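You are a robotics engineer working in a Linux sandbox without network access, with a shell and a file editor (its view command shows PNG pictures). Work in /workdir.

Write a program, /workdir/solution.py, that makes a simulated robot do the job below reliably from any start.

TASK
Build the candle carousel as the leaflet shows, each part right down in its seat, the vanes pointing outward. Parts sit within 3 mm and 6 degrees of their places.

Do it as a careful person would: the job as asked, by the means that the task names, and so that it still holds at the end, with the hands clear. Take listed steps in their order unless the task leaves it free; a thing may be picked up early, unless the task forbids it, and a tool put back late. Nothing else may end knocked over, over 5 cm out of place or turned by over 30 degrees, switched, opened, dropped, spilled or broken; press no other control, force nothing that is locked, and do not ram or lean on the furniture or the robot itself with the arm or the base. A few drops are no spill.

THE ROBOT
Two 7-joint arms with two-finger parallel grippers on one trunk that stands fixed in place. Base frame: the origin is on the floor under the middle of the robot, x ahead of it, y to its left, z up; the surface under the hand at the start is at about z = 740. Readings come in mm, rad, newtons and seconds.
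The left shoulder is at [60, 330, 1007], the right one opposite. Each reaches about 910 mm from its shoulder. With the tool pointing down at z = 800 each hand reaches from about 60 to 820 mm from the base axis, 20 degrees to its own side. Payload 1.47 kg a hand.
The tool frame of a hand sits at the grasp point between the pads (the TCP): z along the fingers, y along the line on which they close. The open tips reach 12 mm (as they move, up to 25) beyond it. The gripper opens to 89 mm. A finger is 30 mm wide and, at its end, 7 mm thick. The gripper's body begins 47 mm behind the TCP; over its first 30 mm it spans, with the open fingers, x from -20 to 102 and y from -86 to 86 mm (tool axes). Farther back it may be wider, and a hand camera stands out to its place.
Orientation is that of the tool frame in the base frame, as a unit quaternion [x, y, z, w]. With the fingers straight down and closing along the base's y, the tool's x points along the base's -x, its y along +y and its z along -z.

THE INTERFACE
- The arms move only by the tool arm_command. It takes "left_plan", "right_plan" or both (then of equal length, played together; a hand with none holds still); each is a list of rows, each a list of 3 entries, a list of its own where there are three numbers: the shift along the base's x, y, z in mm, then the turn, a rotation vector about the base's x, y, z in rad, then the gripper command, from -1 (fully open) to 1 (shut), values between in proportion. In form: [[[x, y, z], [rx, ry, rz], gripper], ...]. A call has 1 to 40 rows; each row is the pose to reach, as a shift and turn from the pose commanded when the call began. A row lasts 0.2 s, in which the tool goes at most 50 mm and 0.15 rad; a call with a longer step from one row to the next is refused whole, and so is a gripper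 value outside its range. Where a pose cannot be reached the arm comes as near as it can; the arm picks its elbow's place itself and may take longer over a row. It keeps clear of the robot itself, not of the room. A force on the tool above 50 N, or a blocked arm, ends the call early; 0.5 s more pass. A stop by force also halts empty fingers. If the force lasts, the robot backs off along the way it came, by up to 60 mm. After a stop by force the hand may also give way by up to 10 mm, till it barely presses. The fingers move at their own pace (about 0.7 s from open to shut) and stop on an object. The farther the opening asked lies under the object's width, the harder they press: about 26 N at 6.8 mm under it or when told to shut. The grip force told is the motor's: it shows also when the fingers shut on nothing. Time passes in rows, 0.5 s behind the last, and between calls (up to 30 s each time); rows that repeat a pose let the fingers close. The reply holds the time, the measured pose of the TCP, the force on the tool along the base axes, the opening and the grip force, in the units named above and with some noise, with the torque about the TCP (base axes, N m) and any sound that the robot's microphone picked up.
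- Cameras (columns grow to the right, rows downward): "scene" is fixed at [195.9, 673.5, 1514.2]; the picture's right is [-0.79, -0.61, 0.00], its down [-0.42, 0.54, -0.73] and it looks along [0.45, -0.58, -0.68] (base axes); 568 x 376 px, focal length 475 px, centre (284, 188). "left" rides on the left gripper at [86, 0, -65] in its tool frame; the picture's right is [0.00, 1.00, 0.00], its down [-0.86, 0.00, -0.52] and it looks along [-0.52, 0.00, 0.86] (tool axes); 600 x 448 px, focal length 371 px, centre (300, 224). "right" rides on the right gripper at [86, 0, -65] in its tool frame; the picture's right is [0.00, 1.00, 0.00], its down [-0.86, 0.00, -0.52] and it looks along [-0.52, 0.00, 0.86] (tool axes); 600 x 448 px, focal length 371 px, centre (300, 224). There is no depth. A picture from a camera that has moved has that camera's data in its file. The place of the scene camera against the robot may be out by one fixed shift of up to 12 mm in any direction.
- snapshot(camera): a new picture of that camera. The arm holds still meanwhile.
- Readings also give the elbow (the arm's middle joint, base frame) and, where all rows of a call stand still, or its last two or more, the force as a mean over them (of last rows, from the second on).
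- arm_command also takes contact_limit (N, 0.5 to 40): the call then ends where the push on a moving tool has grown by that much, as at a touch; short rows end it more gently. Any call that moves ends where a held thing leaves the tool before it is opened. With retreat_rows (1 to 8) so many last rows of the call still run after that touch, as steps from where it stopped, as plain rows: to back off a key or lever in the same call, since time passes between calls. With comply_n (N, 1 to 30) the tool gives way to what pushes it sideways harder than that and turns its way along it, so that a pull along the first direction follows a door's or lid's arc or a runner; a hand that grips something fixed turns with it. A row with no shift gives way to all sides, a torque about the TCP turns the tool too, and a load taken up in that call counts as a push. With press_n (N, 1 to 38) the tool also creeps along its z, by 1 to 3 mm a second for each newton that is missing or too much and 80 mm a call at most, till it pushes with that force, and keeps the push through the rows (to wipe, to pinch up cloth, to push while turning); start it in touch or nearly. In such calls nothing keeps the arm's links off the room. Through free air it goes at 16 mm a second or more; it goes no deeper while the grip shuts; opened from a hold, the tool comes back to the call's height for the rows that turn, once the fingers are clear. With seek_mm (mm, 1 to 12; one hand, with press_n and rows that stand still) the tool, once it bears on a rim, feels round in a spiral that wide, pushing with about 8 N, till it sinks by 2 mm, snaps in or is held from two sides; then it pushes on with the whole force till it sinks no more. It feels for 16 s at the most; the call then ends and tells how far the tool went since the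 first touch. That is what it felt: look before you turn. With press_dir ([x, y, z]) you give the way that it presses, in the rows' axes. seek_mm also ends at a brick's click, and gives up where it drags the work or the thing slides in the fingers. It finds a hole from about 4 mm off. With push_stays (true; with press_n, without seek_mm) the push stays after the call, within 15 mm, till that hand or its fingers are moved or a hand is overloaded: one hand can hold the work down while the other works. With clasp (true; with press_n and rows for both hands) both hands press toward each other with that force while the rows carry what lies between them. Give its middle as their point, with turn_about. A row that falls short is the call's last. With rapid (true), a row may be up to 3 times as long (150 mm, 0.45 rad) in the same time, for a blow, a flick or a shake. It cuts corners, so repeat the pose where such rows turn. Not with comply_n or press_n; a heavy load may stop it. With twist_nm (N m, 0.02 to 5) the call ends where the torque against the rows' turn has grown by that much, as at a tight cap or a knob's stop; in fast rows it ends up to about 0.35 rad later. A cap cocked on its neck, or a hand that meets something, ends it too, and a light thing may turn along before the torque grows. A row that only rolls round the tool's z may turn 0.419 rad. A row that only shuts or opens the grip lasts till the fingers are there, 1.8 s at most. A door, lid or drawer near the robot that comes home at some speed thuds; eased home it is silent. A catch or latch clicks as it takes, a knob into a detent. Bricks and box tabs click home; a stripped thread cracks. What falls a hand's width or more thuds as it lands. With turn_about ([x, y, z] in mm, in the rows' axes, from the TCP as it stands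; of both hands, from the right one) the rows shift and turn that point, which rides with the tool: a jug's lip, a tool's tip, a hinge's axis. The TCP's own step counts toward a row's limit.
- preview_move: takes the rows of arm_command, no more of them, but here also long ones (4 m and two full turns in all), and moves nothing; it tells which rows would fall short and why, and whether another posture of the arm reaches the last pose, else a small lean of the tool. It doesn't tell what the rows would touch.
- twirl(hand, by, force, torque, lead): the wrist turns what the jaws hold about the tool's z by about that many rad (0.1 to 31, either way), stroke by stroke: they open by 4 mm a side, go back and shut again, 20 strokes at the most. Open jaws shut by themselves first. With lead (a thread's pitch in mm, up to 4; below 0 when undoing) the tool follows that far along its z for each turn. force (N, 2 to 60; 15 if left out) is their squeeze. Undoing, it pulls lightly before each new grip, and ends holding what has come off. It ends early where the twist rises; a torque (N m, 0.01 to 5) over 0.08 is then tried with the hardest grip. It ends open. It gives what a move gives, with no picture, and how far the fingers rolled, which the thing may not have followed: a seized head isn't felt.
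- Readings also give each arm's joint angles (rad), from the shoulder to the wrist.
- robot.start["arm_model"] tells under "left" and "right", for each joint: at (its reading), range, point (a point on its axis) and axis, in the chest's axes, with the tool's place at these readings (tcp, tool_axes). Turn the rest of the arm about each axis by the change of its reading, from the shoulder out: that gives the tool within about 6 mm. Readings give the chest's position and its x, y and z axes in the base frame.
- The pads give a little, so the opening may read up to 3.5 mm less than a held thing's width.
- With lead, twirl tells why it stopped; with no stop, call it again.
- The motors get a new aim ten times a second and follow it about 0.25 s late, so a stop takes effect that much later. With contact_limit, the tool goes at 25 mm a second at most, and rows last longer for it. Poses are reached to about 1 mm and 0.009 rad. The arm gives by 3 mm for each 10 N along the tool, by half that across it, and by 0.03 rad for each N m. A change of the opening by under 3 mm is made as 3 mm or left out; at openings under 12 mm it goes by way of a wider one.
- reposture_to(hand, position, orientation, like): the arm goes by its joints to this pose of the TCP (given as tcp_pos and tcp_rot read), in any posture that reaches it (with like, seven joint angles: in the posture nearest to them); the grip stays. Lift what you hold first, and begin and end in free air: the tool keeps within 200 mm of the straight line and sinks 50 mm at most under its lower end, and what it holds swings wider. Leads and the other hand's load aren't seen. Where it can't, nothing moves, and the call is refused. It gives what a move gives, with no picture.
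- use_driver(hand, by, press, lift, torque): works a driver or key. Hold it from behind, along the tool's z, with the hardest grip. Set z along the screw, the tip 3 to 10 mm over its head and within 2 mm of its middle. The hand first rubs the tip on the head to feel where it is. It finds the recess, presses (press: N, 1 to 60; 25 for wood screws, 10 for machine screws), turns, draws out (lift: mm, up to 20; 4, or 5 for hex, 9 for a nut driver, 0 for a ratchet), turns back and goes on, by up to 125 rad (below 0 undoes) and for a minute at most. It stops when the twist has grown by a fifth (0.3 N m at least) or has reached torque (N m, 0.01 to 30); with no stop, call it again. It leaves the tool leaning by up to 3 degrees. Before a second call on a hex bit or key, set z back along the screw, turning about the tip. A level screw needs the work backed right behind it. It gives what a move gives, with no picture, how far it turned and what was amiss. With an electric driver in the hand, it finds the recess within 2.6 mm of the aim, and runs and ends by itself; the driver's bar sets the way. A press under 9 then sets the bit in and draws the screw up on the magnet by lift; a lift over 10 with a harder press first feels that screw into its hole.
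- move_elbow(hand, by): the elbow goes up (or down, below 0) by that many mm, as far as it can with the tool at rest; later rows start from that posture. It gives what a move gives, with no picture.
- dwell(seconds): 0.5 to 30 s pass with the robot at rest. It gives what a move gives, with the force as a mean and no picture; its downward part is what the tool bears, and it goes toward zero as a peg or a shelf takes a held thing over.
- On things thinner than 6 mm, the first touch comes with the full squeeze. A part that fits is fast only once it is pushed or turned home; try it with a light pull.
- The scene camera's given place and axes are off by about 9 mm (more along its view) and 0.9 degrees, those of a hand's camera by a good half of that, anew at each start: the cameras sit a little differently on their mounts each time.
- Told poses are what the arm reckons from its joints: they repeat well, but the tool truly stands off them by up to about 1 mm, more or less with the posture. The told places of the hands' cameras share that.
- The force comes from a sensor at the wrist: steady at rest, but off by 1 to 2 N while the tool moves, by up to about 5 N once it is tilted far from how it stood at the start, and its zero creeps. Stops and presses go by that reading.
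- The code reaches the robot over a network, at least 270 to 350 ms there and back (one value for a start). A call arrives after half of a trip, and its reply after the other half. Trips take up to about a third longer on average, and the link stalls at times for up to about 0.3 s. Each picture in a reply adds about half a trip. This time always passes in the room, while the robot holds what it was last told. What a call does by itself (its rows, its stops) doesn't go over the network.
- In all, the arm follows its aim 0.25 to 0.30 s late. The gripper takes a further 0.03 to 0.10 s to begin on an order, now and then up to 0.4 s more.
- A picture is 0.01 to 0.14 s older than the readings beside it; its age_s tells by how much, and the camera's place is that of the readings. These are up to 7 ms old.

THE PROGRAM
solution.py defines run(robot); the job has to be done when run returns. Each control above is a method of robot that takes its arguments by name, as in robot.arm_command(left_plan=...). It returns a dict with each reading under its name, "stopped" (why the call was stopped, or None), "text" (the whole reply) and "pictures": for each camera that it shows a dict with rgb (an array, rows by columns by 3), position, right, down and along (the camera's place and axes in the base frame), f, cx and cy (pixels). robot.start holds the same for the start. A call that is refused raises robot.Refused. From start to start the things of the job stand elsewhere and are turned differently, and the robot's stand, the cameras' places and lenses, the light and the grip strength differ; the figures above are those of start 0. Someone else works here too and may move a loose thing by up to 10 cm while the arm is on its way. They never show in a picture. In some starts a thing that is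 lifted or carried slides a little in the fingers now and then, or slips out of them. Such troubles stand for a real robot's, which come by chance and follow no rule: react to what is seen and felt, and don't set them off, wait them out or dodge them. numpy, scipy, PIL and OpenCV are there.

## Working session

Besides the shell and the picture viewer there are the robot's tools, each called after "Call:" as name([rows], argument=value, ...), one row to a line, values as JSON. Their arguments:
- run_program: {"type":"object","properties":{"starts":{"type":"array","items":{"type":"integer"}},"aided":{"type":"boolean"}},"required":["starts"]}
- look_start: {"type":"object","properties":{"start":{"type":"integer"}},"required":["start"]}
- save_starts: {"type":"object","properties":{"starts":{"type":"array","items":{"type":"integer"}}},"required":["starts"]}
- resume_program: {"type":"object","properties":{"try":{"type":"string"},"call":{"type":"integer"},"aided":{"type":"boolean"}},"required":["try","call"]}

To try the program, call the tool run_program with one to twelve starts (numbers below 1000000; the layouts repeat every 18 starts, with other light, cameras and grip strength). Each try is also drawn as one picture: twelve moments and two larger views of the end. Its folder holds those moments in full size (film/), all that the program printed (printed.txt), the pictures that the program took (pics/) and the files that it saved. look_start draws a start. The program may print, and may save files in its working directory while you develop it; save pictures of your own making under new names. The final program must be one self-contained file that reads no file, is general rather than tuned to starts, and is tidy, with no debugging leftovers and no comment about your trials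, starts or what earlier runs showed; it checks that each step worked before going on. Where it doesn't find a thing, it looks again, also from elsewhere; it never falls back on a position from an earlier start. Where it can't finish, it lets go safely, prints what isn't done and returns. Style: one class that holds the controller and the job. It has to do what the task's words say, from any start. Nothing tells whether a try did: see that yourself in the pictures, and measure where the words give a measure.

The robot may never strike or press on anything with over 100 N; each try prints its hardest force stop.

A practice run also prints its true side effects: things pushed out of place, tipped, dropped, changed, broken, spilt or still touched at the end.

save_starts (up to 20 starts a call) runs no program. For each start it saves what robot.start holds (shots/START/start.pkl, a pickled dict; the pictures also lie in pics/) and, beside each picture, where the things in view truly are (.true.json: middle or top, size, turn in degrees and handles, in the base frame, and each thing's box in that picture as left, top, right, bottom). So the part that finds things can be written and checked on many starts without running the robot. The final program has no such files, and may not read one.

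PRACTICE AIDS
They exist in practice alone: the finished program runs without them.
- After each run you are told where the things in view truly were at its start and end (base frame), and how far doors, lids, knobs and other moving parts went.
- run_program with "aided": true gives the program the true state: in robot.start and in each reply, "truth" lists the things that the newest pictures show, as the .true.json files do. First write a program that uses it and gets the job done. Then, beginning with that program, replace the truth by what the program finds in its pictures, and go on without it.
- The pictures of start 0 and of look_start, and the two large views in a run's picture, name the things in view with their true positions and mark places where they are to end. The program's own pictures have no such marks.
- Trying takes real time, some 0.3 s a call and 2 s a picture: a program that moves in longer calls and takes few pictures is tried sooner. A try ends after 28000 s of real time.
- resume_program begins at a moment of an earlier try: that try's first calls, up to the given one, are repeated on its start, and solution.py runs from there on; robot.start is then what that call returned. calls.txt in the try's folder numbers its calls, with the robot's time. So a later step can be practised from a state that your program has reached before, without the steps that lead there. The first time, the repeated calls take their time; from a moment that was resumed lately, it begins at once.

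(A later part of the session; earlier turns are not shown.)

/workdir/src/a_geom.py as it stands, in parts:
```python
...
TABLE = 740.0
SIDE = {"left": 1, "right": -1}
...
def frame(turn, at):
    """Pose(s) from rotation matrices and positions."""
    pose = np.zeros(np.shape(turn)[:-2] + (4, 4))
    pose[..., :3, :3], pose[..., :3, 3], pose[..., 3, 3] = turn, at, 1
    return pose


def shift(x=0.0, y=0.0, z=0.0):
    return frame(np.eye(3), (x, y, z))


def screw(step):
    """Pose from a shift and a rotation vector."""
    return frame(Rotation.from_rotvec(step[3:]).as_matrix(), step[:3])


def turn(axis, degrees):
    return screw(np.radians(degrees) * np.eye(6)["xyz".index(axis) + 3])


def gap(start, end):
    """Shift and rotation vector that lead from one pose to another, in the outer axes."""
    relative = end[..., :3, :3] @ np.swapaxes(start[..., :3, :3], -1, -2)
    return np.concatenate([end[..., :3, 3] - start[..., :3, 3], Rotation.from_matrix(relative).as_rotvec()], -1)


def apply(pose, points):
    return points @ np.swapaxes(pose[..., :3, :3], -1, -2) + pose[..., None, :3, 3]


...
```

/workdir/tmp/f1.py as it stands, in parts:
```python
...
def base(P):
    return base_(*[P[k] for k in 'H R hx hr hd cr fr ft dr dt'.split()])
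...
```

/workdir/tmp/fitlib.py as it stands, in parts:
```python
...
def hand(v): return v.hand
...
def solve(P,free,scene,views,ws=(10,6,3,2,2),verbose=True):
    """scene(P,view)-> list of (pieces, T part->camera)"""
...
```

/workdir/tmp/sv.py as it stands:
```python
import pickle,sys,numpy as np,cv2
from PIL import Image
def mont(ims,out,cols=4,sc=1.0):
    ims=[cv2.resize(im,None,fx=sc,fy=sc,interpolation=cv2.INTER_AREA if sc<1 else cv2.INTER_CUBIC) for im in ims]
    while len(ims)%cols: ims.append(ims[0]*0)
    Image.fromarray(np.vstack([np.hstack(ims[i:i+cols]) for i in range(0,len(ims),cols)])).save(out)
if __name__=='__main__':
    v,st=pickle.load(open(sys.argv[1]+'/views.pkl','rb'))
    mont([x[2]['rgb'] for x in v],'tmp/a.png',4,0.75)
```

```bash
cd /workdir; cat > src/b_parts.py <<'E'


# ---------------------------------------------------------------- shapes

def lathe(*profile, at=(0, 0), corners=32, phase=0.0):
    """Corner points of a body of revolution, from (radius, height) pairs."""
    angles = np.radians(phase + np.arange(corners) * 360 / corners)
    return np.array([(at[0] + r * np.cos(a), at[1] + r * np.sin(a), z) for r, z in profile for a in angles])


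def block(xs, ys, zs):
    return np.array(list(product(xs, ys, zs)), float)


def circle(radius, count, phase=0.0):
    return lathe((radius, 0), corners=count, phase=phase)[:, :2]


def piece(colour, points, traced=True):
    """A convex piece of one colour. Only the outlines of traced pieces are sought in pictures."""
    flat = np.ptp(points[:, 2]) == 0
    hull = ConvexHull(np.vstack([points, points - (0, 0, 0.01)]) if flat else points)
    return SimpleNamespace(colour=colour, points=points, traced=traced, flat=flat,
                           planes=np.unique(hull.equations.round(5), axis=0))


def plate(colour, outline, height):
    """An upright prism that is traced by the rim of its top."""
    return [piece(colour, np.vstack([outline, outline + (0, 0, height)]), False), piece(colour, outline + (0, 0, height))]


def hole(radius, z, at=(0, 0), **form):
    return piece("dark", lathe((radius, z), at=at, **form))


def rack(length, width, height, screws):
    return [piece("brown", block((-length / 2, length / 2), (-width / 2, width / 2), (0, height)))] + [
        piece("white", lathe((3.2, height + 0.5), at=(x, 0))) for x in (-screws, screws)]


def tip(opening):
    """How far the fingers reach beyond the tool's origin."""
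    return np.sqrt(55 ** 2 - (opening / 2 - 9) ** 2) - 30


def fingers(opening):
    end, pieces = tip(opening) - 2.2, []
    for side in (-1, 1):
        for x, ys, zs, traced in ((14.8, (0.13, 2.25), (-38, 1.13), True), (15.67, (2.25, 7), (-38, 0), True),
                                  (7.5, (7, 14), (-38, -8.9), True), (22, (2, 40), (-50, -32), False)):
            pieces.append(piece("black", block((-x, x), side * (opening / 2 + np.array(ys)), end + np.array(zs)), traced))
    return pieces


CUPS, PILLAR_HOLES, TREE_HOLES, VANE_HOLES = circle(85, 4, 45), circle(66, 2), circle(30, 3, 90), circle(18.5, 6)
BLADE = np.array([(x, s * y, z) for x, y in ((34, 9.1), (87.8, 20.8), (97.8, 12)) for s in (-1, 1) for z in (-1, 1)])
SHAPES = {
    "base": plate("brown", lathe((116.9, 0), corners=8, phase=22.5), 22) + [hole(5.28, 21.7, at) for at in PILLAR_HOLES]
    + [piece("brass", lathe((14.3, 24.6))), piece("brass", lathe((2.5, 24), (2.5, 32)), False)]
    + [piece("brass", lathe(*form, at=at)) for at in CUPS for form in ([(17.2, 24.6)], [(10.5, 24), (10.5, 40)])],
    "turntable": plate("white", lathe((43.7, 0), corners=64), 10) + [hole(3.05, 9.6, at) for at in TREE_HOLES]
    + [piece("white", lathe((9, 10), (9, 32)), False), hole(3.1, 31)],
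    "tree": [piece("green", lathe((11.3, 13.5), (11.3, 22.7))), piece("green", lathe((8.9, 22.7), (8.9, 33.7))),
             piece("green", lathe((6.5, 33.7), (6.5, 42), (0.8, 55))), piece("brown", lathe((2.7, 0), (2.7, 13.5)))],
    "pillar": [piece("wood", lathe((9, 13), (9, 133))), piece("wood", lathe((5, 133), (5, 143.5), (4, 146))),
               piece("wood", lathe((4, 0), (5, 2.5), (5, 13)))],
    "beam": plate("red", block((-82, 82), (-12, 12), [0]), 14) + [hole(3.4, 13.3)] + [hole(5.4, 13.3, at) for at in PILLAR_HOLES],
    "spindle": [piece("brass", lathe((1.8, 0), (2.8, 2), (2.8, 127))), piece("brass", lathe((7.9, 127), (7.9, 141))),
                piece("brass", lathe((2.8, 141), (2.8, 161), (1.8, 164)))],
    "candle": [piece("red", lathe((6.75, 0), (6.75, 60), (2.3, 67)))],
    "hub": plate("red", lathe((27.3, 0), corners=48), 16) + [hole(3.2, 15.5)]
    + [hole(5.33, 15.5, at, corners=4, phase=45 + 60 * k) for k, at in enumerate(VANE_HOLES)],
    "vane": [piece("wood", block((-4.9, 36.6), (-5, 5), (0, 11.5))), piece("wood", apply(shift(z=5.6) @ turn("x", 30), BLADE)),
             piece("wood", block((-3.5, 3.5), (-3.5, 3.5), (-11.7, 0)))],
    "vane rack": rack(200, 22, 22, 92), "candle rack": rack(210, 30, 16, 95),
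    "pillar rack": rack(180, 30, 30, 82), "tree rack": rack(170, 30, 14, 77),
    "leaflet": [piece("paper", apply(turn("y", 29.8), block((0, 3), (-213, 213), (0, 305))))],
}


def thing(kind, pose, parent=None, pieces=None):
    """Something with a pose, which is relative to its parent (a hand or the part it sits on) if it has one."""
    return SimpleNamespace(kind=kind, pose=pose, parent=parent, pieces=SHAPES[kind] if pieces is None else pieces)


def located(item, view=None):
    """Pose in the base frame. A view's hand counts where it was when the picture was taken."""
    if view is not None and item is view.hand:
        return view.tool
    return item.pose if item.parent is None else located(item.parent, view) @ item.pose


def lineage(item):
    return [] if item is None else [item] + lineage(item.parent)
E
cat > src/c_vision.py <<'E'


# ---------------------------------------------------------------- pictures

FOCAL, CENTRE = 370.6, np.array([299.5, 223.5])


def project(points):
    return points[..., :2] / np.maximum(points[..., 2:], 1.0) * FOCAL + CENTRE


def in_picture(pixels, border=5):
    return (abs(pixels - CENTRE) < CENTRE - border).all(-1)


def in_camera(item, view):
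    return inv(located(view.hand.camera, view)) @ located(item, view)


def first_hits(view, things, pixels):
    """Depth and colour of the nearest piece that each pixel looks at."""
    depth, colour = np.full(len(pixels), np.inf), np.full(len(pixels), "", "U8")
    rays = np.c_[(pixels - CENTRE) / FOCAL, np.ones(len(pixels))]
    for item in things:
        pose = in_camera(item, view)
        eye = inv(pose)[:3, 3]
        for part in item.pieces:
            corners = project(apply(pose, part.points))
            near = np.flatnonzero(((pixels >= corners.min(0)) & (pixels <= corners.max(0))).all(1))
            if len(near):
                slope = rays[near] @ pose[:3, :3] @ part.planes[:, :3].T + 1e-12
                reach = -(part.planes[:, :3] @ eye + part.planes[:, 3]) / slope
                enter, leave = np.where(slope < 0, reach, 0).max(1), np.where(slope > 0, reach, np.inf).min(1)
                enter -= {"dark": 1.5}.get(part.colour, 0)
                hit = (np.where(slope < 0, reach, 0).max(1) < leave) & (enter < depth[near])
                depth[near[hit]], colour[near[hit]] = enter[hit], part.colour
    return depth, colour
E
cat > tmp/lib.py <<'E'
import pickle,glob,numpy as np,cv2,sys,time
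from PIL import Image
np.set_printoptions(precision=2,suppress=True,linewidth=200)
for f in sorted(glob.glob('/workdir/src/*.py')): exec(compile(open(f).read(),f,'exec'))
from sv import mont
KIND={'base':'base','turntable':'turntable','tree':'tree','pillar':'pillar','beam':'beam','spindle':'spindle','candle':'candle','hub':'hub','vane':'vane'}
def truth_things(lists):
    th={}
    for L in lists:
        for t in L or []: th[(t['name'],tuple(t['centre']))]=t
    out=[]
    for t in th.values():
        k=t['name'].split()[-1]; c=t['centre']
        if k=='vane':
            if c[2]>755: T=shift(*c)@turn('z',t['yaw'])@turn('y',4)@shift(-46.5,0,-2.5)
            else: T=shift(*c)@turn('z',t['yaw'])@turn('y',8)@turn('x',-35)@shift(-46.5,0,-2.5)
        else: T=shift(c[0],c[1],t['foot_top_z'][0])@turn('z',t['yaw'])
        out.append(thing(k,T))
    return out
MOUNT0=shift(86.3,0,-64.5)@turn('y',-31.13)@turn('z',90)
def load(d):
    V,st=pickle.load(open(d+'/views.pkl','rb'))
    hands={h:thing('hand',np.eye(4),None,[]) for h in SIDE}
    for h,H in hands.items():
        H.name=h; H.camera=thing('camera',MOUNT0.copy(),H,[])
        c=np.vstack([x[2]['rgb'][::4,::4].reshape(-1,3) for x in V if x[0]==h and x[1]=='survey']).astype(float)
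        H.white=np.median(c[(c.min(1)>70)&(np.ptp(c,axis=1)<0.17*c.max(1))],0)
    out=[]
    for h,tag,pic,r,t in V:
        R=Rotation.from_matrix(np.c_[pic['right'],pic['down'],pic['along']]).as_matrix()
        v=SimpleNamespace(hand=hands[h],tag=tag,rgb=pic['rgb'],tool=frame(R@MOUNT0[:3,:3].T,r[h+'_tcp_pos']),opening=r[h+'_opening'],pic=pic,r=r)
        v.image=cv2.GaussianBlur(pic['rgb'].astype(np.float32),(0,0),0.6)*(140/v.hand.white).astype(np.float32)
        v.fingers=thing('fingers',np.eye(4),v.hand,fingers(v.opening))
        out.append(v)
    return out,hands,truth_things([x[4] for x in V]+[st.get('truth')]),st
DIRS=sorted(glob.glob('/workdir/runs/009_*')+glob.glob('/workdir/runs/010_*'),key=lambda d:d[-2:])
E
cat > tmp/c2.py <<'E'
from lib import *
data={}
for d in DIRS[::2]:
    views,hands,T,st=load(d)
    if d==DIRS[0]:
        v=views[0]; print(gap(v.tool,frame(Rotation.from_quat(v.r['left_tcp_rot']).as_matrix(),v.r['left_tcp_pos'])), (located(v.hand.camera,v))[:3,3]-v.pic['position'])
    px=np.stack(np.meshgrid(np.arange(0,600,2.),np.arange(0,448,2.)),-1).reshape(-1,2)
    for v in views:
        dep,col=first_hits(v,T+[v.fingers],px); col=col.reshape(224,300); im=v.image[::2,::2]
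        for c in set(col.ravel())-{''}:
            m=cv2.erode((col==c).astype(np.uint8),np.ones((7,7)))>0
            data.setdefault(c,[]).append(im[m])
for c in data:
    x=np.log(np.vstack(data[c])+12); f=np.c_[x.mean(1),x[:,0]-x[:,1],x[:,1]-x[:,2]]
    if len(f): print(c,len(f),np.percentile(f,[5,25,50,75,95],axis=0).T.round(2).tolist())
E
cd tmp; time python c2.py
```

```text
[ 0.  0.  0. -0.  0. -0.] [ 0.59 -0.84  0.24]
brass 35207 [[3.48, 3.9, 4.41, 4.75, 5.1], [0.12, 0.24, 0.35, 0.49, 0.71], [0.51, 0.78, 0.95, 1.14, 1.47]]
red 15629 [[3.58, 4.44, 4.56, 4.66, 4.87], [0.47, 0.81, 0.98, 1.08, 1.28], [-0.05, -0.02, 0.01, 0.05, 0.11]]
black 859735 [[2.85, 3.23, 3.48, 4.82, 5.2], [-0.05, -0.0, 0.03, 0.06, 0.14], [-0.04, 0.0, 0.04, 0.08, 0.17]]
white 30377 [[4.99, 5.29, 5.38, 5.44, 5.5], [-0.01, 0.0, 0.01, 0.02, 0.03], [-0.0, 0.01, 0.02, 0.02, 0.05]]
wood 24864 [[4.21, 4.69, 5.0, 5.15, 5.27], [0.09, 0.13, 0.18, 0.29, 0.42], [0.16, 0.29, 0.35, 0.42, 0.5]]
green 2121 [[3.51, 3.74, 3.87, 4.01, 4.33], [-0.84, -0.78, -0.73, -0.63, -0.23], [0.18, 0.56, 0.63, 0.68, 0.75]]
brown 595111 [[4.31, 4.45, 4.54, 4.62, 4.73], [0.27, 0.31, 0.34, 0.36, 0.39], [0.16, 0.2, 0.23, 0.26, 0.3]]
real	0m23.958s
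user	0m28.402s
sys	0m0.182s
```

```bash
cd /workdir; cat > src/c_vision.py <<'E'


# ---------------------------------------------------------------- pictures

FOCAL, CENTRE = 370.6, np.array([299.5, 223.5])
MOUNT = shift(86.3, 0, -64.5) @ turn("y", -31.13) @ turn("z", 90)
TABLE_GREY = 140.0
# Colour clusters: middle and spread of log lightness, log red/green and log green/blue, with the table as grey.
TINTS = [
    ("table", 4.85, 0.0, 0.0, 0.22, 0.03, 0.035), ("table", 4.2, 0.0, 0.0, 0.3, 0.04, 0.05),
    ("white", 5.38, 0.01, 0.02, 0.09, 0.025, 0.03), ("paper", 5.2, 0.04, 0.11, 0.16, 0.03, 0.04),
    ("brown", 4.52, 0.34, 0.23, 0.16, 0.05, 0.06), ("brown", 3.8, 0.38, 0.2, 0.3, 0.1, 0.08),
    ("wood", 5.1, 0.16, 0.35, 0.14, 0.06, 0.08), ("wood", 4.55, 0.3, 0.46, 0.25, 0.08, 0.08),
    ("brass", 4.4, 0.33, 0.97, 0.5, 0.18, 0.26), ("red", 4.4, 0.92, 0.01, 0.4, 0.22, 0.07),
    ("green", 3.9, -0.68, 0.58, 0.3, 0.17, 0.14), ("dark", 3.1, 0.05, 0.04, 0.3, 0.12, 0.1),
]
TINT_NAMES, TINT_FORMS = np.array([row[0] for row in TINTS]), np.array([row[1:] for row in TINTS], np.float32)


def tints(rgb):
    """For each pixel, the chance that it belongs to each colour cluster."""
    log = np.log(np.maximum(rgb, 0) + 12)
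    score = -np.log(TINT_FORMS[:, 3:]).sum(1)
    for k, value in enumerate((log.mean(-1), log[..., 0] - log[..., 1], log[..., 1] - log[..., 2])):
        score = score - 4 * np.log1p(((value[..., None] - TINT_FORMS[:, k]) / TINT_FORMS[:, k + 3]) ** 2 / 7)
    chance = np.exp(score - score.max(-1, keepdims=True))
    return chance / chance.sum(-1, keepdims=True)


def project(points):
    return points[..., :2] / np.maximum(points[..., 2:], 1.0) * FOCAL + CENTRE


def in_picture(pixels, border=5):
    return (abs(pixels - CENTRE) < CENTRE - border).all(-1)


def in_camera(item, view):
    return inv(located(view.hand.camera, view)) @ located(item, view)


def contour(flat, points, step):
    """Evenly spaced points on the convex outline that the points have in a projection, and its outward normals."""
    first = cv2.convexHull(flat.astype(np.float32), returnPoints=False)[:, 0]
    second = np.roll(first, -1)
    sides = flat[second] - flat[first]
    lengths = norm(sides, axis=1) + 1e-9
    ends = np.cumsum(lengths)
    count = int(np.clip(ends[-1] / step, 8, 300))
    along = (np.arange(count) + 0.5) * ends[-1] / count
    k = np.searchsorted(ends, along)
    rest = ((ends[k] - along) / lengths[k])[:, None]
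    return points[first[k]] * rest + points[second[k]] * (1 - rest), sides[k, ::-1] * (1, -1) / lengths[k, None]


def first_hits(view, things, pixels):
    """Depth and colour of the nearest piece that each pixel looks at, and the id of the thing it belongs to."""
    depth, colour, owner = np.full(len(pixels), np.inf), np.full(len(pixels), "", "U8"), np.zeros(len(pixels), int)
    rays = np.c_[(pixels - CENTRE) / FOCAL, np.ones(len(pixels))]
    for item in things:
        pose = in_camera(item, view)
        eye = inv(pose)[:3, 3]
        for part in item.pieces:
            corners = project(apply(pose, part.points))
            near = np.flatnonzero(((pixels >= corners.min(0)) & (pixels <= corners.max(0))).all(1))
            if len(near):
                slope = rays[near] @ pose[:3, :3] @ part.planes[:, :3].T + 1e-12
                reach = -(part.planes[:, :3] @ eye + part.planes[:, 3]) / slope
                enter, leave = np.where(slope < 0, reach, 0).max(1), np.where(slope > 0, reach, np.inf).min(1)
                front = enter - 1.5 * (part.colour == "dark")
                hit = (enter < leave) & (front < depth[near])
                depth[near[hit]], colour[near[hit]], owner[near[hit]] = front[hit], part.colour, id(item)
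    return depth, colour, owner


def outline(view, item, others):
    """The points of a thing's outlines that should show against another colour."""
    pose, rows = in_camera(item, view), [np.zeros((0, 6))]
    for k, part in enumerate(item.pieces):
        corners = apply(pose, part.points)
        if part.traced and corners[:, 2].min() > 5:
            points, normals = contour(project(corners), part.points, 3)
            rows.append(np.c_[points, normals, np.full(len(points), k)])
    rows = np.vstack(rows)
    rows = rows[in_picture(project(apply(pose, rows[:, :3])))]
    seen, normals, index = apply(pose, rows[:, :3]), rows[:, 3:5], rows[:, 5].astype(int)
    own = np.array([part.colour for part in item.pieces])[index]
    things = [item] + [other for other in others + [view.fingers] if other is not item]
    both = np.vstack([project(seen) - normals, project(seen) + 2.5 * normals])
    (_, depth), (inner, outer), (owner, _) = (np.split(values, 2) for values in first_hits(view, things, both))
    keep = (owner == id(item)) & (inner == own) & (outer != own) & (outer != "black") & (depth > seen[:, 2] - 4)
    return SimpleNamespace(view=view, item=item, points=rows[keep, :3], normals=normals[keep], index=index[keep], colour=own[keep])


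def find_edges(trace, width):
    """Seeks each outline point's edge across the outline, within so many pixels."""
    pixels = project(apply(in_camera(trace.item, trace.view), trace.points))
    offsets = np.arange(-width - 3, width + 3.1, 0.5)
    spots = (pixels[:, None] + offsets[:, None] * trace.normals[:, None]).astype(np.float32)
    strips = cv2.remap(trace.view.image, spots, None, cv2.INTER_LINEAR, borderMode=cv2.BORDER_REPLICATE)
    match = (tints(strips) * (trace.colour[:, None, None] == TINT_NAMES)).sum(-1)
    shade = -np.log(strips.sum(-1) + 30)
    match = np.where(np.isin(trace.colour, ("dark", "black"))[:, None], shade, match)
    change = norm(strips[:, 4:-8] - strips[:, 8:-4], axis=-1)
    fall = match[:, 2:-10] - match[:, 10:-2]
    merit = np.clip(fall, 0, 0.6) * np.sqrt(change) * np.exp(-0.3 * (offsets[6:-6] / width) ** 2)
    row, best = np.arange(len(pixels)), merit.argmax(1)
    window = strips[row[:, None], best[:, None] + np.arange(1, 12)]
    across = window[:, :2].mean(1) - window[:, -2:].mean(1)
    slope = np.maximum(-np.diff(np.einsum("ijk,ik->ij", window, across)), 0) ** 2
    offset = offsets[best + 6] + slope @ (np.arange(10) / 2 - 2.25) / (slope.sum(1) + 1e-9)
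    trace.edges = pixels + offset[:, None] * trace.normals
    trace.found = (fall[row, best] > 0.25) & (change[row, best] > 6)


def misses(trace):
    """How far each outline point lies from its edge, and how that changes with the point's place before the camera."""
    seen = apply(in_camera(trace.item, trace.view), trace.points)
    slope = np.c_[trace.normals, -(trace.normals * seen[:, :2]).sum(1) / seen[:, 2]] * FOCAL / seen[:, 2:]
    return ((project(seen) - trace.edges) * trace.normals).sum(1), slope, seen


def freedom(item, shifts, degrees, pivot=None):
    """How far a thing may be off its pose, along and about its parent's axes, turning about a pivot."""
    pivot = shift(*(item.pose[:3, 3] if pivot is None else pivot))
    spread = np.r_[np.broadcast_to(shifts, 3), np.radians(np.broadcast_to(degrees, 3))]
    return SimpleNamespace(item=item, spread=spread, pivot=pivot, rest=inv(pivot) @ item.pose)


def fit(views, freedoms, traced, others, widths=(8, 4, 2)):
    """Moves the free things till the outlines of the traced ones lie on the edges in the pictures."""
    steps, prior = np.zeros((len(freedoms), 6)), np.concatenate([free.spread for free in freedoms]) ** -2.0
    for width in widths:
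        traces = [outline(view, view.fingers if item == "fingers" else item, others) for view in views for item in traced]
        traces = [trace for trace in traces if len(trace.points)]
        for trace in traces:
            find_edges(trace, width)
        for scale in (width / 2, width / 3, width / 4, width / 4):
            normal, pull = np.diag(prior), -prior * steps.ravel()
            for trace in traces:
                miss, slope, seen = misses(trace)
                jac = np.zeros((len(miss), len(freedoms), 6))
                camera = trace.view.hand.camera
                for k, free in enumerate(freedoms):
                    sign = any(free.item is link for link in lineage(trace.item)) - (free.item is camera)
                    if sign:
                        axes = in_camera(free.item, trace.view) @ inv(free.rest)
                        lever = np.cross(seen - axes[:3, 3], slope)
                        jac[:, k] = sign * np.c_[slope @ axes[:3, :3], lever @ axes[:3, :3]]
                jac = jac.reshape(len(miss), -1)
                weight = trace.found / (1 + (miss / scale) ** 2) / max(scale, 0.8) ** 2
                normal += jac.T @ (jac * weight[:, None])
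                pull -= jac.T @ (miss * weight)
            steps += np.linalg.solve(normal, pull).reshape(-1, 6)
            for free, step in zip(freedoms, steps):
                free.item.pose = free.pivot @ screw(step) @ free.rest
    return traces


def support(traces, item):
    """The share of a thing's visible outline that lies on edges (small pieces count more), and its length in points."""
    hits = total = count = 0
    for trace in traces:
        if trace.item is item:
            weight = np.bincount(trace.index)[trace.index] ** -0.5
            hits += weight @ (trace.found & (abs(misses(trace)[0]) < 1.3))
            total, count = total + weight.sum(), count + len(weight)
    return hits / max(total, 1e-9), count
E
cat > tmp/v1.py <<'E'
from lib import *
def draw(v,things,others,sc=1):
    im=cv2.resize(v.rgb,None,fx=sc,fy=sc,interpolation=cv2.INTER_CUBIC).copy()
    for it in things:
        t=outline(v,it,others)
        if not len(t.points): continue
        find_edges(t,2); m,_,seen=misses(t)
        for u,ok in zip(project(seen),t.found&(abs(m)<1.3)):
            p=tuple(np.round((u+.5)*sc-.5).astype(int).tolist())
            cv2.circle(im,p,int(sc>1.4),(0,255,255) if ok else (255,0,255),-1)
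    return im
def calib(views,hands,base):
    fr=[freedom(h.camera,8,1) for h in hands.values()]
    fit(views,fr,['fingers'],[],(40,20,8))
    for h in hands.values(): pass
    fr.append(freedom(base,(10,10,.1),(.02,.02,5)))
    return fit(views,fr,['fingers',base],[base],(14,8,4,2,2))
if __name__=='__main__':
  for d in DIRS[:int(sys.argv[1])]:
    views,hands,T,st=load(d); base=[t for t in T if t.kind=='base'][0]; b0=base.pose.copy()
    t0=time.time(); tr=calib(views,hands,base)
    print(d[-2:],'%.1fs'%(time.time()-t0),np.round(support(tr,base),2),[np.round(gap(MOUNT,h.camera.pose)*[1,1,1,57,57,57],1) for h in hands.values()],gap(b0,base.pose)[[0,1,5]]*[1,1,57])
  mont([draw(v,T+[v.fingers],T,1.5) for v in [views[i] for i in(2,4,8,11)]],'a.png',2)
E
cd tmp; time python v1.py 3
```

```text
36 1.9s [   0.81 3375.  ] [array([-0.6,  2.9,  6.7, -0.2, -0. , -0.2]), array([ 9. ,  0.6, -8.9,  0. ,  0.3,  0.2])] [-0.24  0.35 -0.09]
37 2.2s [   0.85 4761.  ] [array([-5.9, -2.2,  9.2, -0.5, -0.4, -0. ]), array([ 3.7,  3.3, -1.1,  0.1, -0.2, -0.2])] [0.79 0.18 0.29]
38 2.1s [   0.85 4315.  ] [array([ 3.5, -2.6, -3.7,  0.7, -0.2,  0.3]), array([-0.3,  0.3, -5.3,  0.6, -0.4, -0.5])] [-0.37  0.14  0.43]
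real	0m9.667s
user	0m9.604s
sys	0m0.191s
```

View /workdir/tmp/a.png

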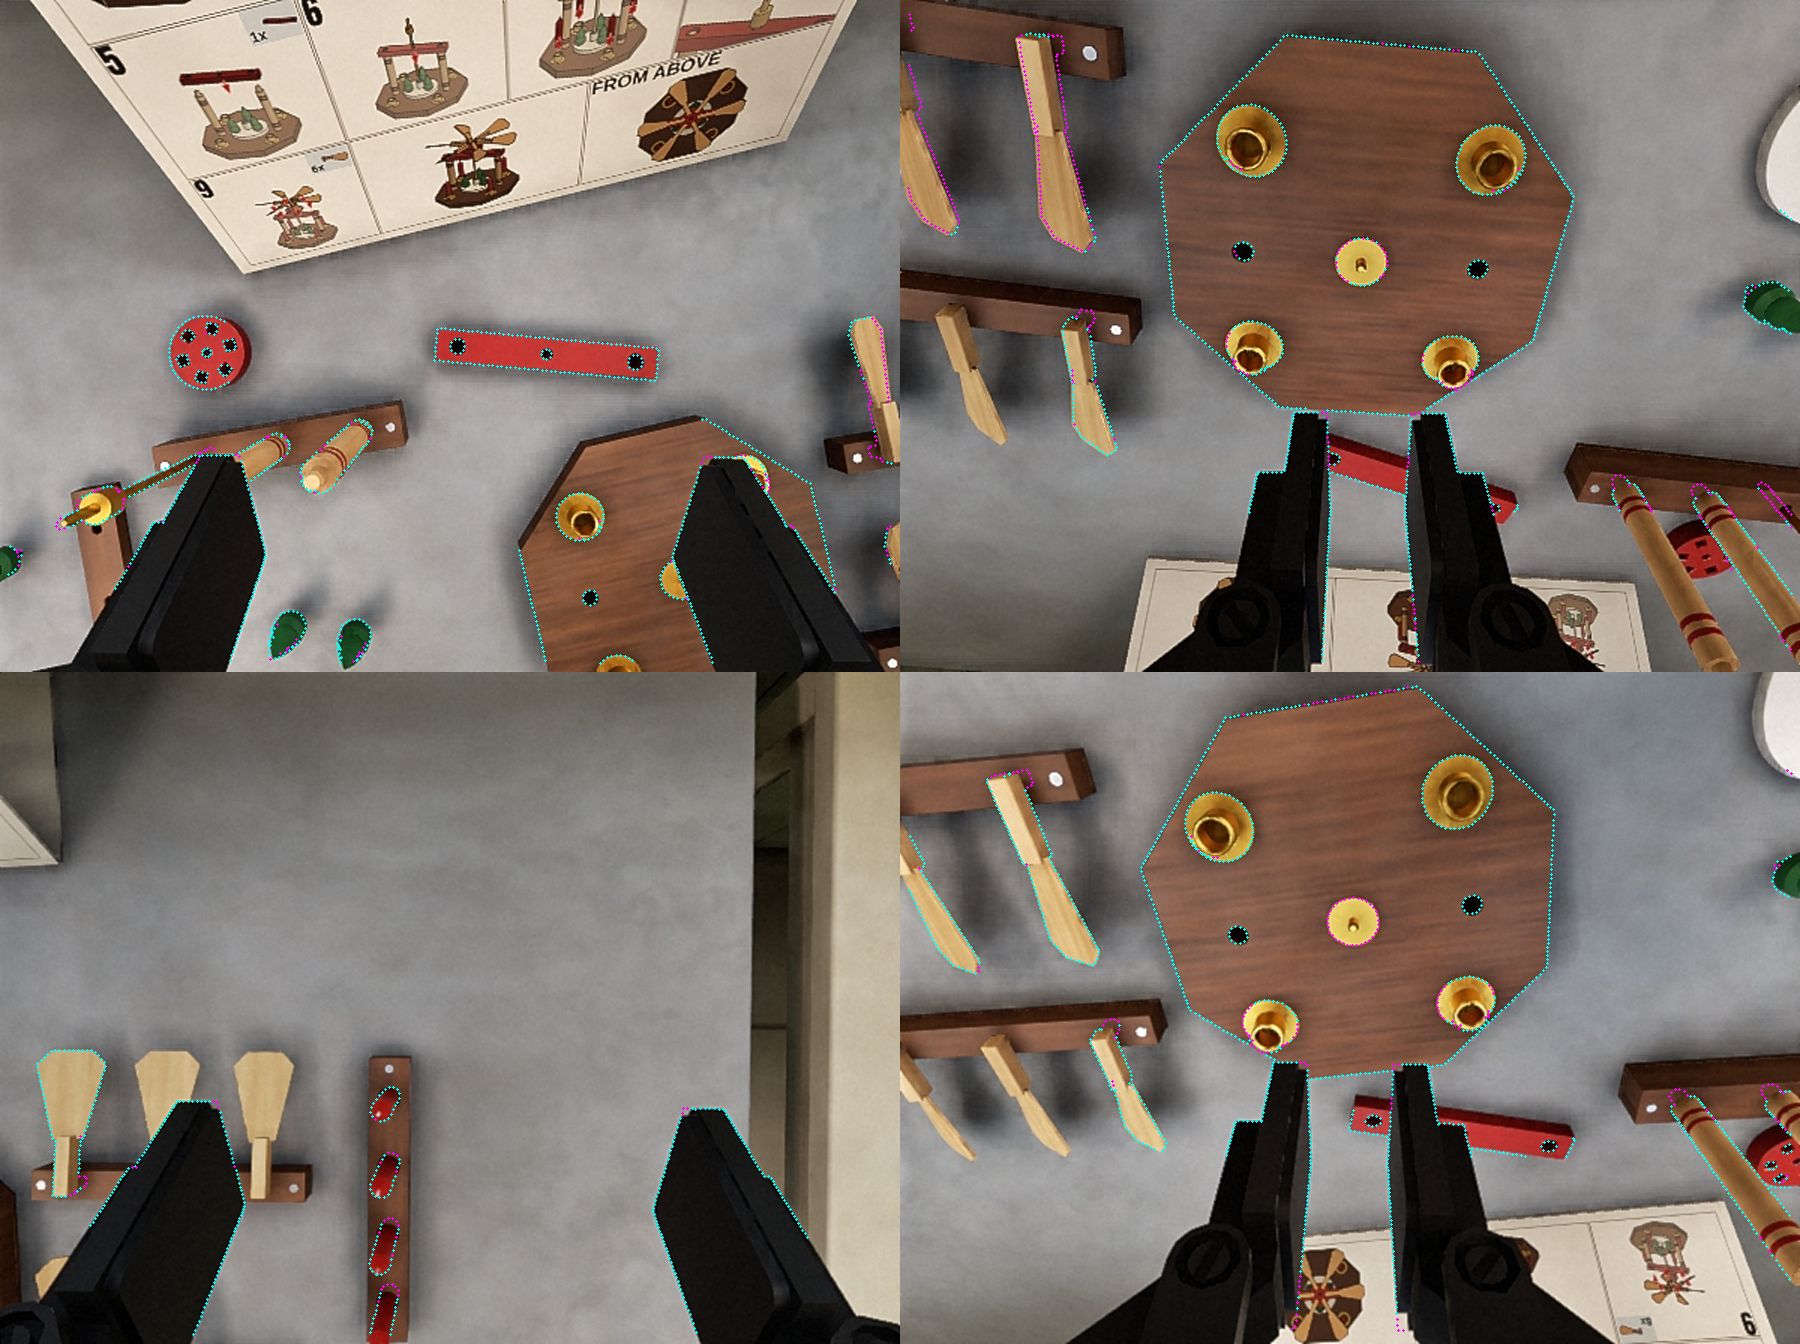

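```bash
cd /workdir; cat > src/d_search.py <<'E'


# ---------------------------------------------------------------- finding things

CELL, CORNER, GRID = 2.0, np.array([220.0, -760.0]), (400, 760)
COUNTS = {"leaflet": 1, "base": 1, "vane rack": 2, "candle rack": 1, "pillar rack": 1, "tree rack": 1, "turntable": 1,
          "tree": 3, "pillar": 2, "beam": 1, "spindle": 1, "candle": 4, "hub": 1, "vane": 6}
# The ways in which a thing may rest: its pose over the table, and the turn after which it looks the same.
RESTS = {
    "leaflet": [(shift(), 360)], "base": [(shift(), 180)], "vane rack": [(shift(), 180)], "candle rack": [(shift(), 180)],
    "pillar rack": [(shift(), 180)], "tree rack": [(shift(), 180)], "turntable": [(shift(), 120)],
    "tree": [(shift(), 1)], "pillar": [(shift(z=17), 1)], "beam": [(shift(), 180)], "spindle": [(shift(z=4), 1)],
    "candle": [(shift(z=4), 1)], "hub": [(shift(), 60)],
    "vane": [(shift(z=22.6) @ turn("y", 4), 360), (shift(z=11.5) @ turn("y", 8) @ turn("x", -34), 360)],
}


def middle(kind):
    points = np.vstack([part.points for part in SHAPES[kind]])
    return (points.min(0) + points.max(0)) / 2


def centre(item):
    return apply(located(item), middle(item.kind)[None])[0]


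def depth_in(item, points):
    """How deep each point lies in a thing; below zero outside it."""
    local = apply(inv(located(item)), points)
    return np.max([-(local @ part.planes[:, :3].T + part.planes[:, 3]).max(1) for part in item.pieces], 0)


def probes(kind, rest):
    """Points that show a resting thing's main colour, and points beside it or in its holes that don't."""
    item, inside, outside = thing(kind, rest), [], []
    for part in item.pieces:
        points = apply(rest, part.points)
        size = np.ptp(points, axis=0)
        if part.colour == item.pieces[0].colour and part.traced:
            rim, normals = contour(points[:, :2], points, max(size[:2].max() / 8, 5))
            if size[2] > 2 * size[:2].max():
                rim[:, 2] = points[:, 2].min() + size[2] * np.linspace(0.2, 0.9, len(rim))
            margin = np.c_[normals, np.zeros(len(rim))] * max(size[:2].max() / 40, 2.5)
            inside.append(rim - margin)
            outside.append(rim + 1.8 * margin)
        elif part.flat and part.colour != "white":
            outside.append(np.tile(points.mean(0), (2, 1)))
    return np.vstack(inside), np.vstack(outside)


def colour_map(views, colour, height):
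    """Over the table's grid: how well the pictures agree that there is this colour at this height."""
    total = np.zeros(GRID[::-1] + (2,), np.float32)
    lens = np.array([[FOCAL, 0, CENTRE[0]], [0, FOCAL, CENTRE[1]], [0, 0, 1]])
    for view in views:
        if colour not in view.layers:
            free = np.ones(view.image.shape[:2], np.float32)
            for part in view.fingers.pieces:
                corners = project(apply(in_camera(view.fingers, view), part.points))
                cv2.fillConvexPoly(free, cv2.convexHull(corners.astype(np.int32)), 0)
            chances = tints(view.image)
            view.layers = {name: (255 * np.dstack([chances[..., TINT_NAMES == name].sum(-1) * free, free])).astype(np.uint8)
                           for name in set(TINT_NAMES)}
        pose = inv(located(view.hand.camera, view)) @ shift(*CORNER, height) @ np.diag([CELL, CELL, 1, 1])
        total += cv2.warpPerspective(view.layers[colour], lens @ pose[:3, [0, 1, 3]], GRID,
                                     flags=cv2.INTER_LINEAR | cv2.WARP_INVERSE_MAP)
    return (total[..., 0] / np.maximum(total[..., 1], 128)).T


def guesses(views, kind, rest, period, maps):
    """The poses in this rest at which the colours fit best, each with its score."""
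    colour = SHAPES[kind][0].colour
    rest = shift(*-apply(rest, middle(kind)[None])[0, :2], TABLE) @ rest
    inside, outside = probes(kind, rest)
    points = np.vstack([inside, outside])
    weights = np.r_[np.full(len(inside), 1 / len(inside)), np.full(len(outside), -1 / len(outside))]
    levels = (np.round(np.r_[points[:, 2], np.median(inside[:, 2])] / 5) * 5).astype(int)
    for level in set(levels):
        if (colour, level) not in maps:
            maps[colour, level] = colour_map(views, colour, level)
    reach = norm(points[:, :2], axis=1).max()
    stride = 1 + int(reach / 70)
    cells = np.argwhere(cv2.blur(maps[colour, levels[-1]], (int(reach / 4) + 1,) * 2)[::stride, ::stride] > 0.15) * stride
    yaws = np.arange(0, period, np.clip(250 / reach, 3, 10))
    scores = np.zeros((len(yaws), len(cells)), np.float32)
    for score, yaw in zip(scores, yaws):
        offsets = np.round(apply(turn("z", yaw), points)[:, :2] / CELL).astype(int) @ (GRID[1], 1)
        for offset, level, weight in zip(offsets, levels, weights):
            score += weight * maps[colour, level].T.ravel("F").take(cells @ (GRID[1], 1) + offset, mode="clip")
    best, found = scores.max(0), []
    while len(cells) and best.max() > 0.2 and len(found) < COUNTS[kind] + 5:
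        k = best.argmax()
        found.append((best[k], shift(*CORNER + CELL * cells[k]) @ turn("z", yaws[scores[:, k].argmax()]) @ rest))
        best[norm(cells - cells[k], axis=1) * CELL < max(12, reach / 2)] = 0
    return found


def overlaps(item, others):
    """Whether a thing would share its room with one of the others; parts may stand in racks."""
    core = np.vstack([part.points.mean(0) + share * (part.points - part.points.mean(0))
                      for part in item.pieces for share in (0.1, 0.4, 0.7)])
    return any((depth_in(other, apply(located(item), core)) > -1).mean() > 0.3 for other in others)


def discover(views, wanted, known, rests=RESTS):
    """Finds up to the wanted number of each kind in the pictures, besides the known things."""
    maps, found = {}, []
    for kind, count in wanted.items():
        checked = []
        options = [guess for rest, period in rests[kind] for guess in guesses(views, kind, rest, period, maps)]
        for score, pose in sorted(options, key=lambda guess: -guess[0])[:count + 6]:
            item, others = thing(kind, pose), known + found
            if not overlaps(item, others):
                best = sorted(views, key=lambda view: -len(outline(view, item, others).points))[:4]
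                lean = 3 if kind == "vane" else 0.5
                share, length = support(fit(best, [freedom(item, (5, 5, 1), (lean, lean, 8))], [item], others, (6, 3, 2)), item)
                item.info = (round(float(score), 2), round(share, 2), length)
                if share > 0.45 and length > 15:
                    checked.append((share + score, item))
        for _, item in sorted(checked, key=lambda pair: -pair[0]):
            if count and not overlaps(item, known + found):
                found.append(item)
                count -= 1
    return found
E
sed -i 's/v.fingers=thing/v.layers={}; v.fingers=thing/' tmp/lib.py
cat > tmp/v2.py <<'E'
from lib import *
from v1 import draw
W={}
for d in [DIRS[int(a)] for a in sys.argv[1:]] or DIRS:
    views,hands,T,st=load(d); t0=time.time()
    fr=[freedom(h.camera,8,1) for h in hands.values()]
    fit(views,fr,['fingers'],[],(40,20,8))
    sv=[v for v in views if v.tag=='survey']
    s,p=max(guesses(sv,'base',shift(),90,{}),key=lambda g:g[0]); base=thing('base',p)
    tr=fit(views,fr+[freedom(base,(10,10,.1),(.02,.02,5))],['fingers',base],[base],(14,8,4,2)); t1=time.time()
    F=discover(views,COUNTS,[])
    print(d[-2:],'%.1f %.1fs'%(t1-t0,time.time()-t1),round(s,2),np.round(support(tr,base),2),'missing',{k:n-sum(f.kind==k for f in F) for k,n in COUNTS.items() if n!=sum(f.kind==k for f in F)})
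    out=[]
    for k in COUNTS:
        fs=[f for f in F if f.kind==k]
        if not fs: continue
        e=[min(norm(centre(f)-centre(t)) for f in fs) for t in T if t.kind==k]
        out.append(f"{k[:9]} {min(f.info[0] for f in fs)} {min(f.info[1] for f in fs):.2f}"+(f" e{max(e):.1f}" if e else ''))
    print('   ','|'.join(out))
    W[d]=([(f.kind,f.pose) for f in F],{h:H.camera.pose for h,H in hands.items()})
if len(sys.argv)==1: pickle.dump(W,open('worlds.pkl','wb'))
mont([draw(v,F+[v.fingers],F,1.5) for v in [views[i] for i in(1,2,-7,-5)]],'a.png',2)
E
cd tmp; time python v2.py 0 3
```

```text
36 3.4 19.6s 0.88 [   0.8 3375. ] missing {'pillar': 2}
    leaflet 0.32 0.69|base 0.84 0.82 e1.8|vane rack 0.76 0.83|candle ra 0.75 0.78|pillar ra 0.65 0.88|tree rack 0.92 1.00|turntable 0.93 1.00 e0.7|tree 0.7 0.81 e1.2|beam 0.67 1.00 e1.6|spindle 0.58 0.80 e0.5|candle 0.75 0.94 e0.9|hub 0.53 1.00 e0.5|vane 0.55 0.83 e1.1
39 2.7 20.6s 0.75 [   0.77 4450.  ] missing {'leaflet': 1}
    base 0.83 0.88 e1.0|vane rack 0.63 0.84|candle ra 0.77 0.79|pillar ra 0.75 0.65|tree rack 0.91 0.95|turntable 0.92 1.00 e0.5|tree 0.61 0.79 e1.1|pillar 0.31 0.59 e1.0|beam 0.7 1.00 e1.5|spindle 0.56 0.61 e0.8|candle 0.68 0.95 e1.0|hub 0.57 1.00 e1.3|vane 0.59 0.81 e1.0
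real	0m49.000s
user	0m51.195s
sys	0m0.994s
```

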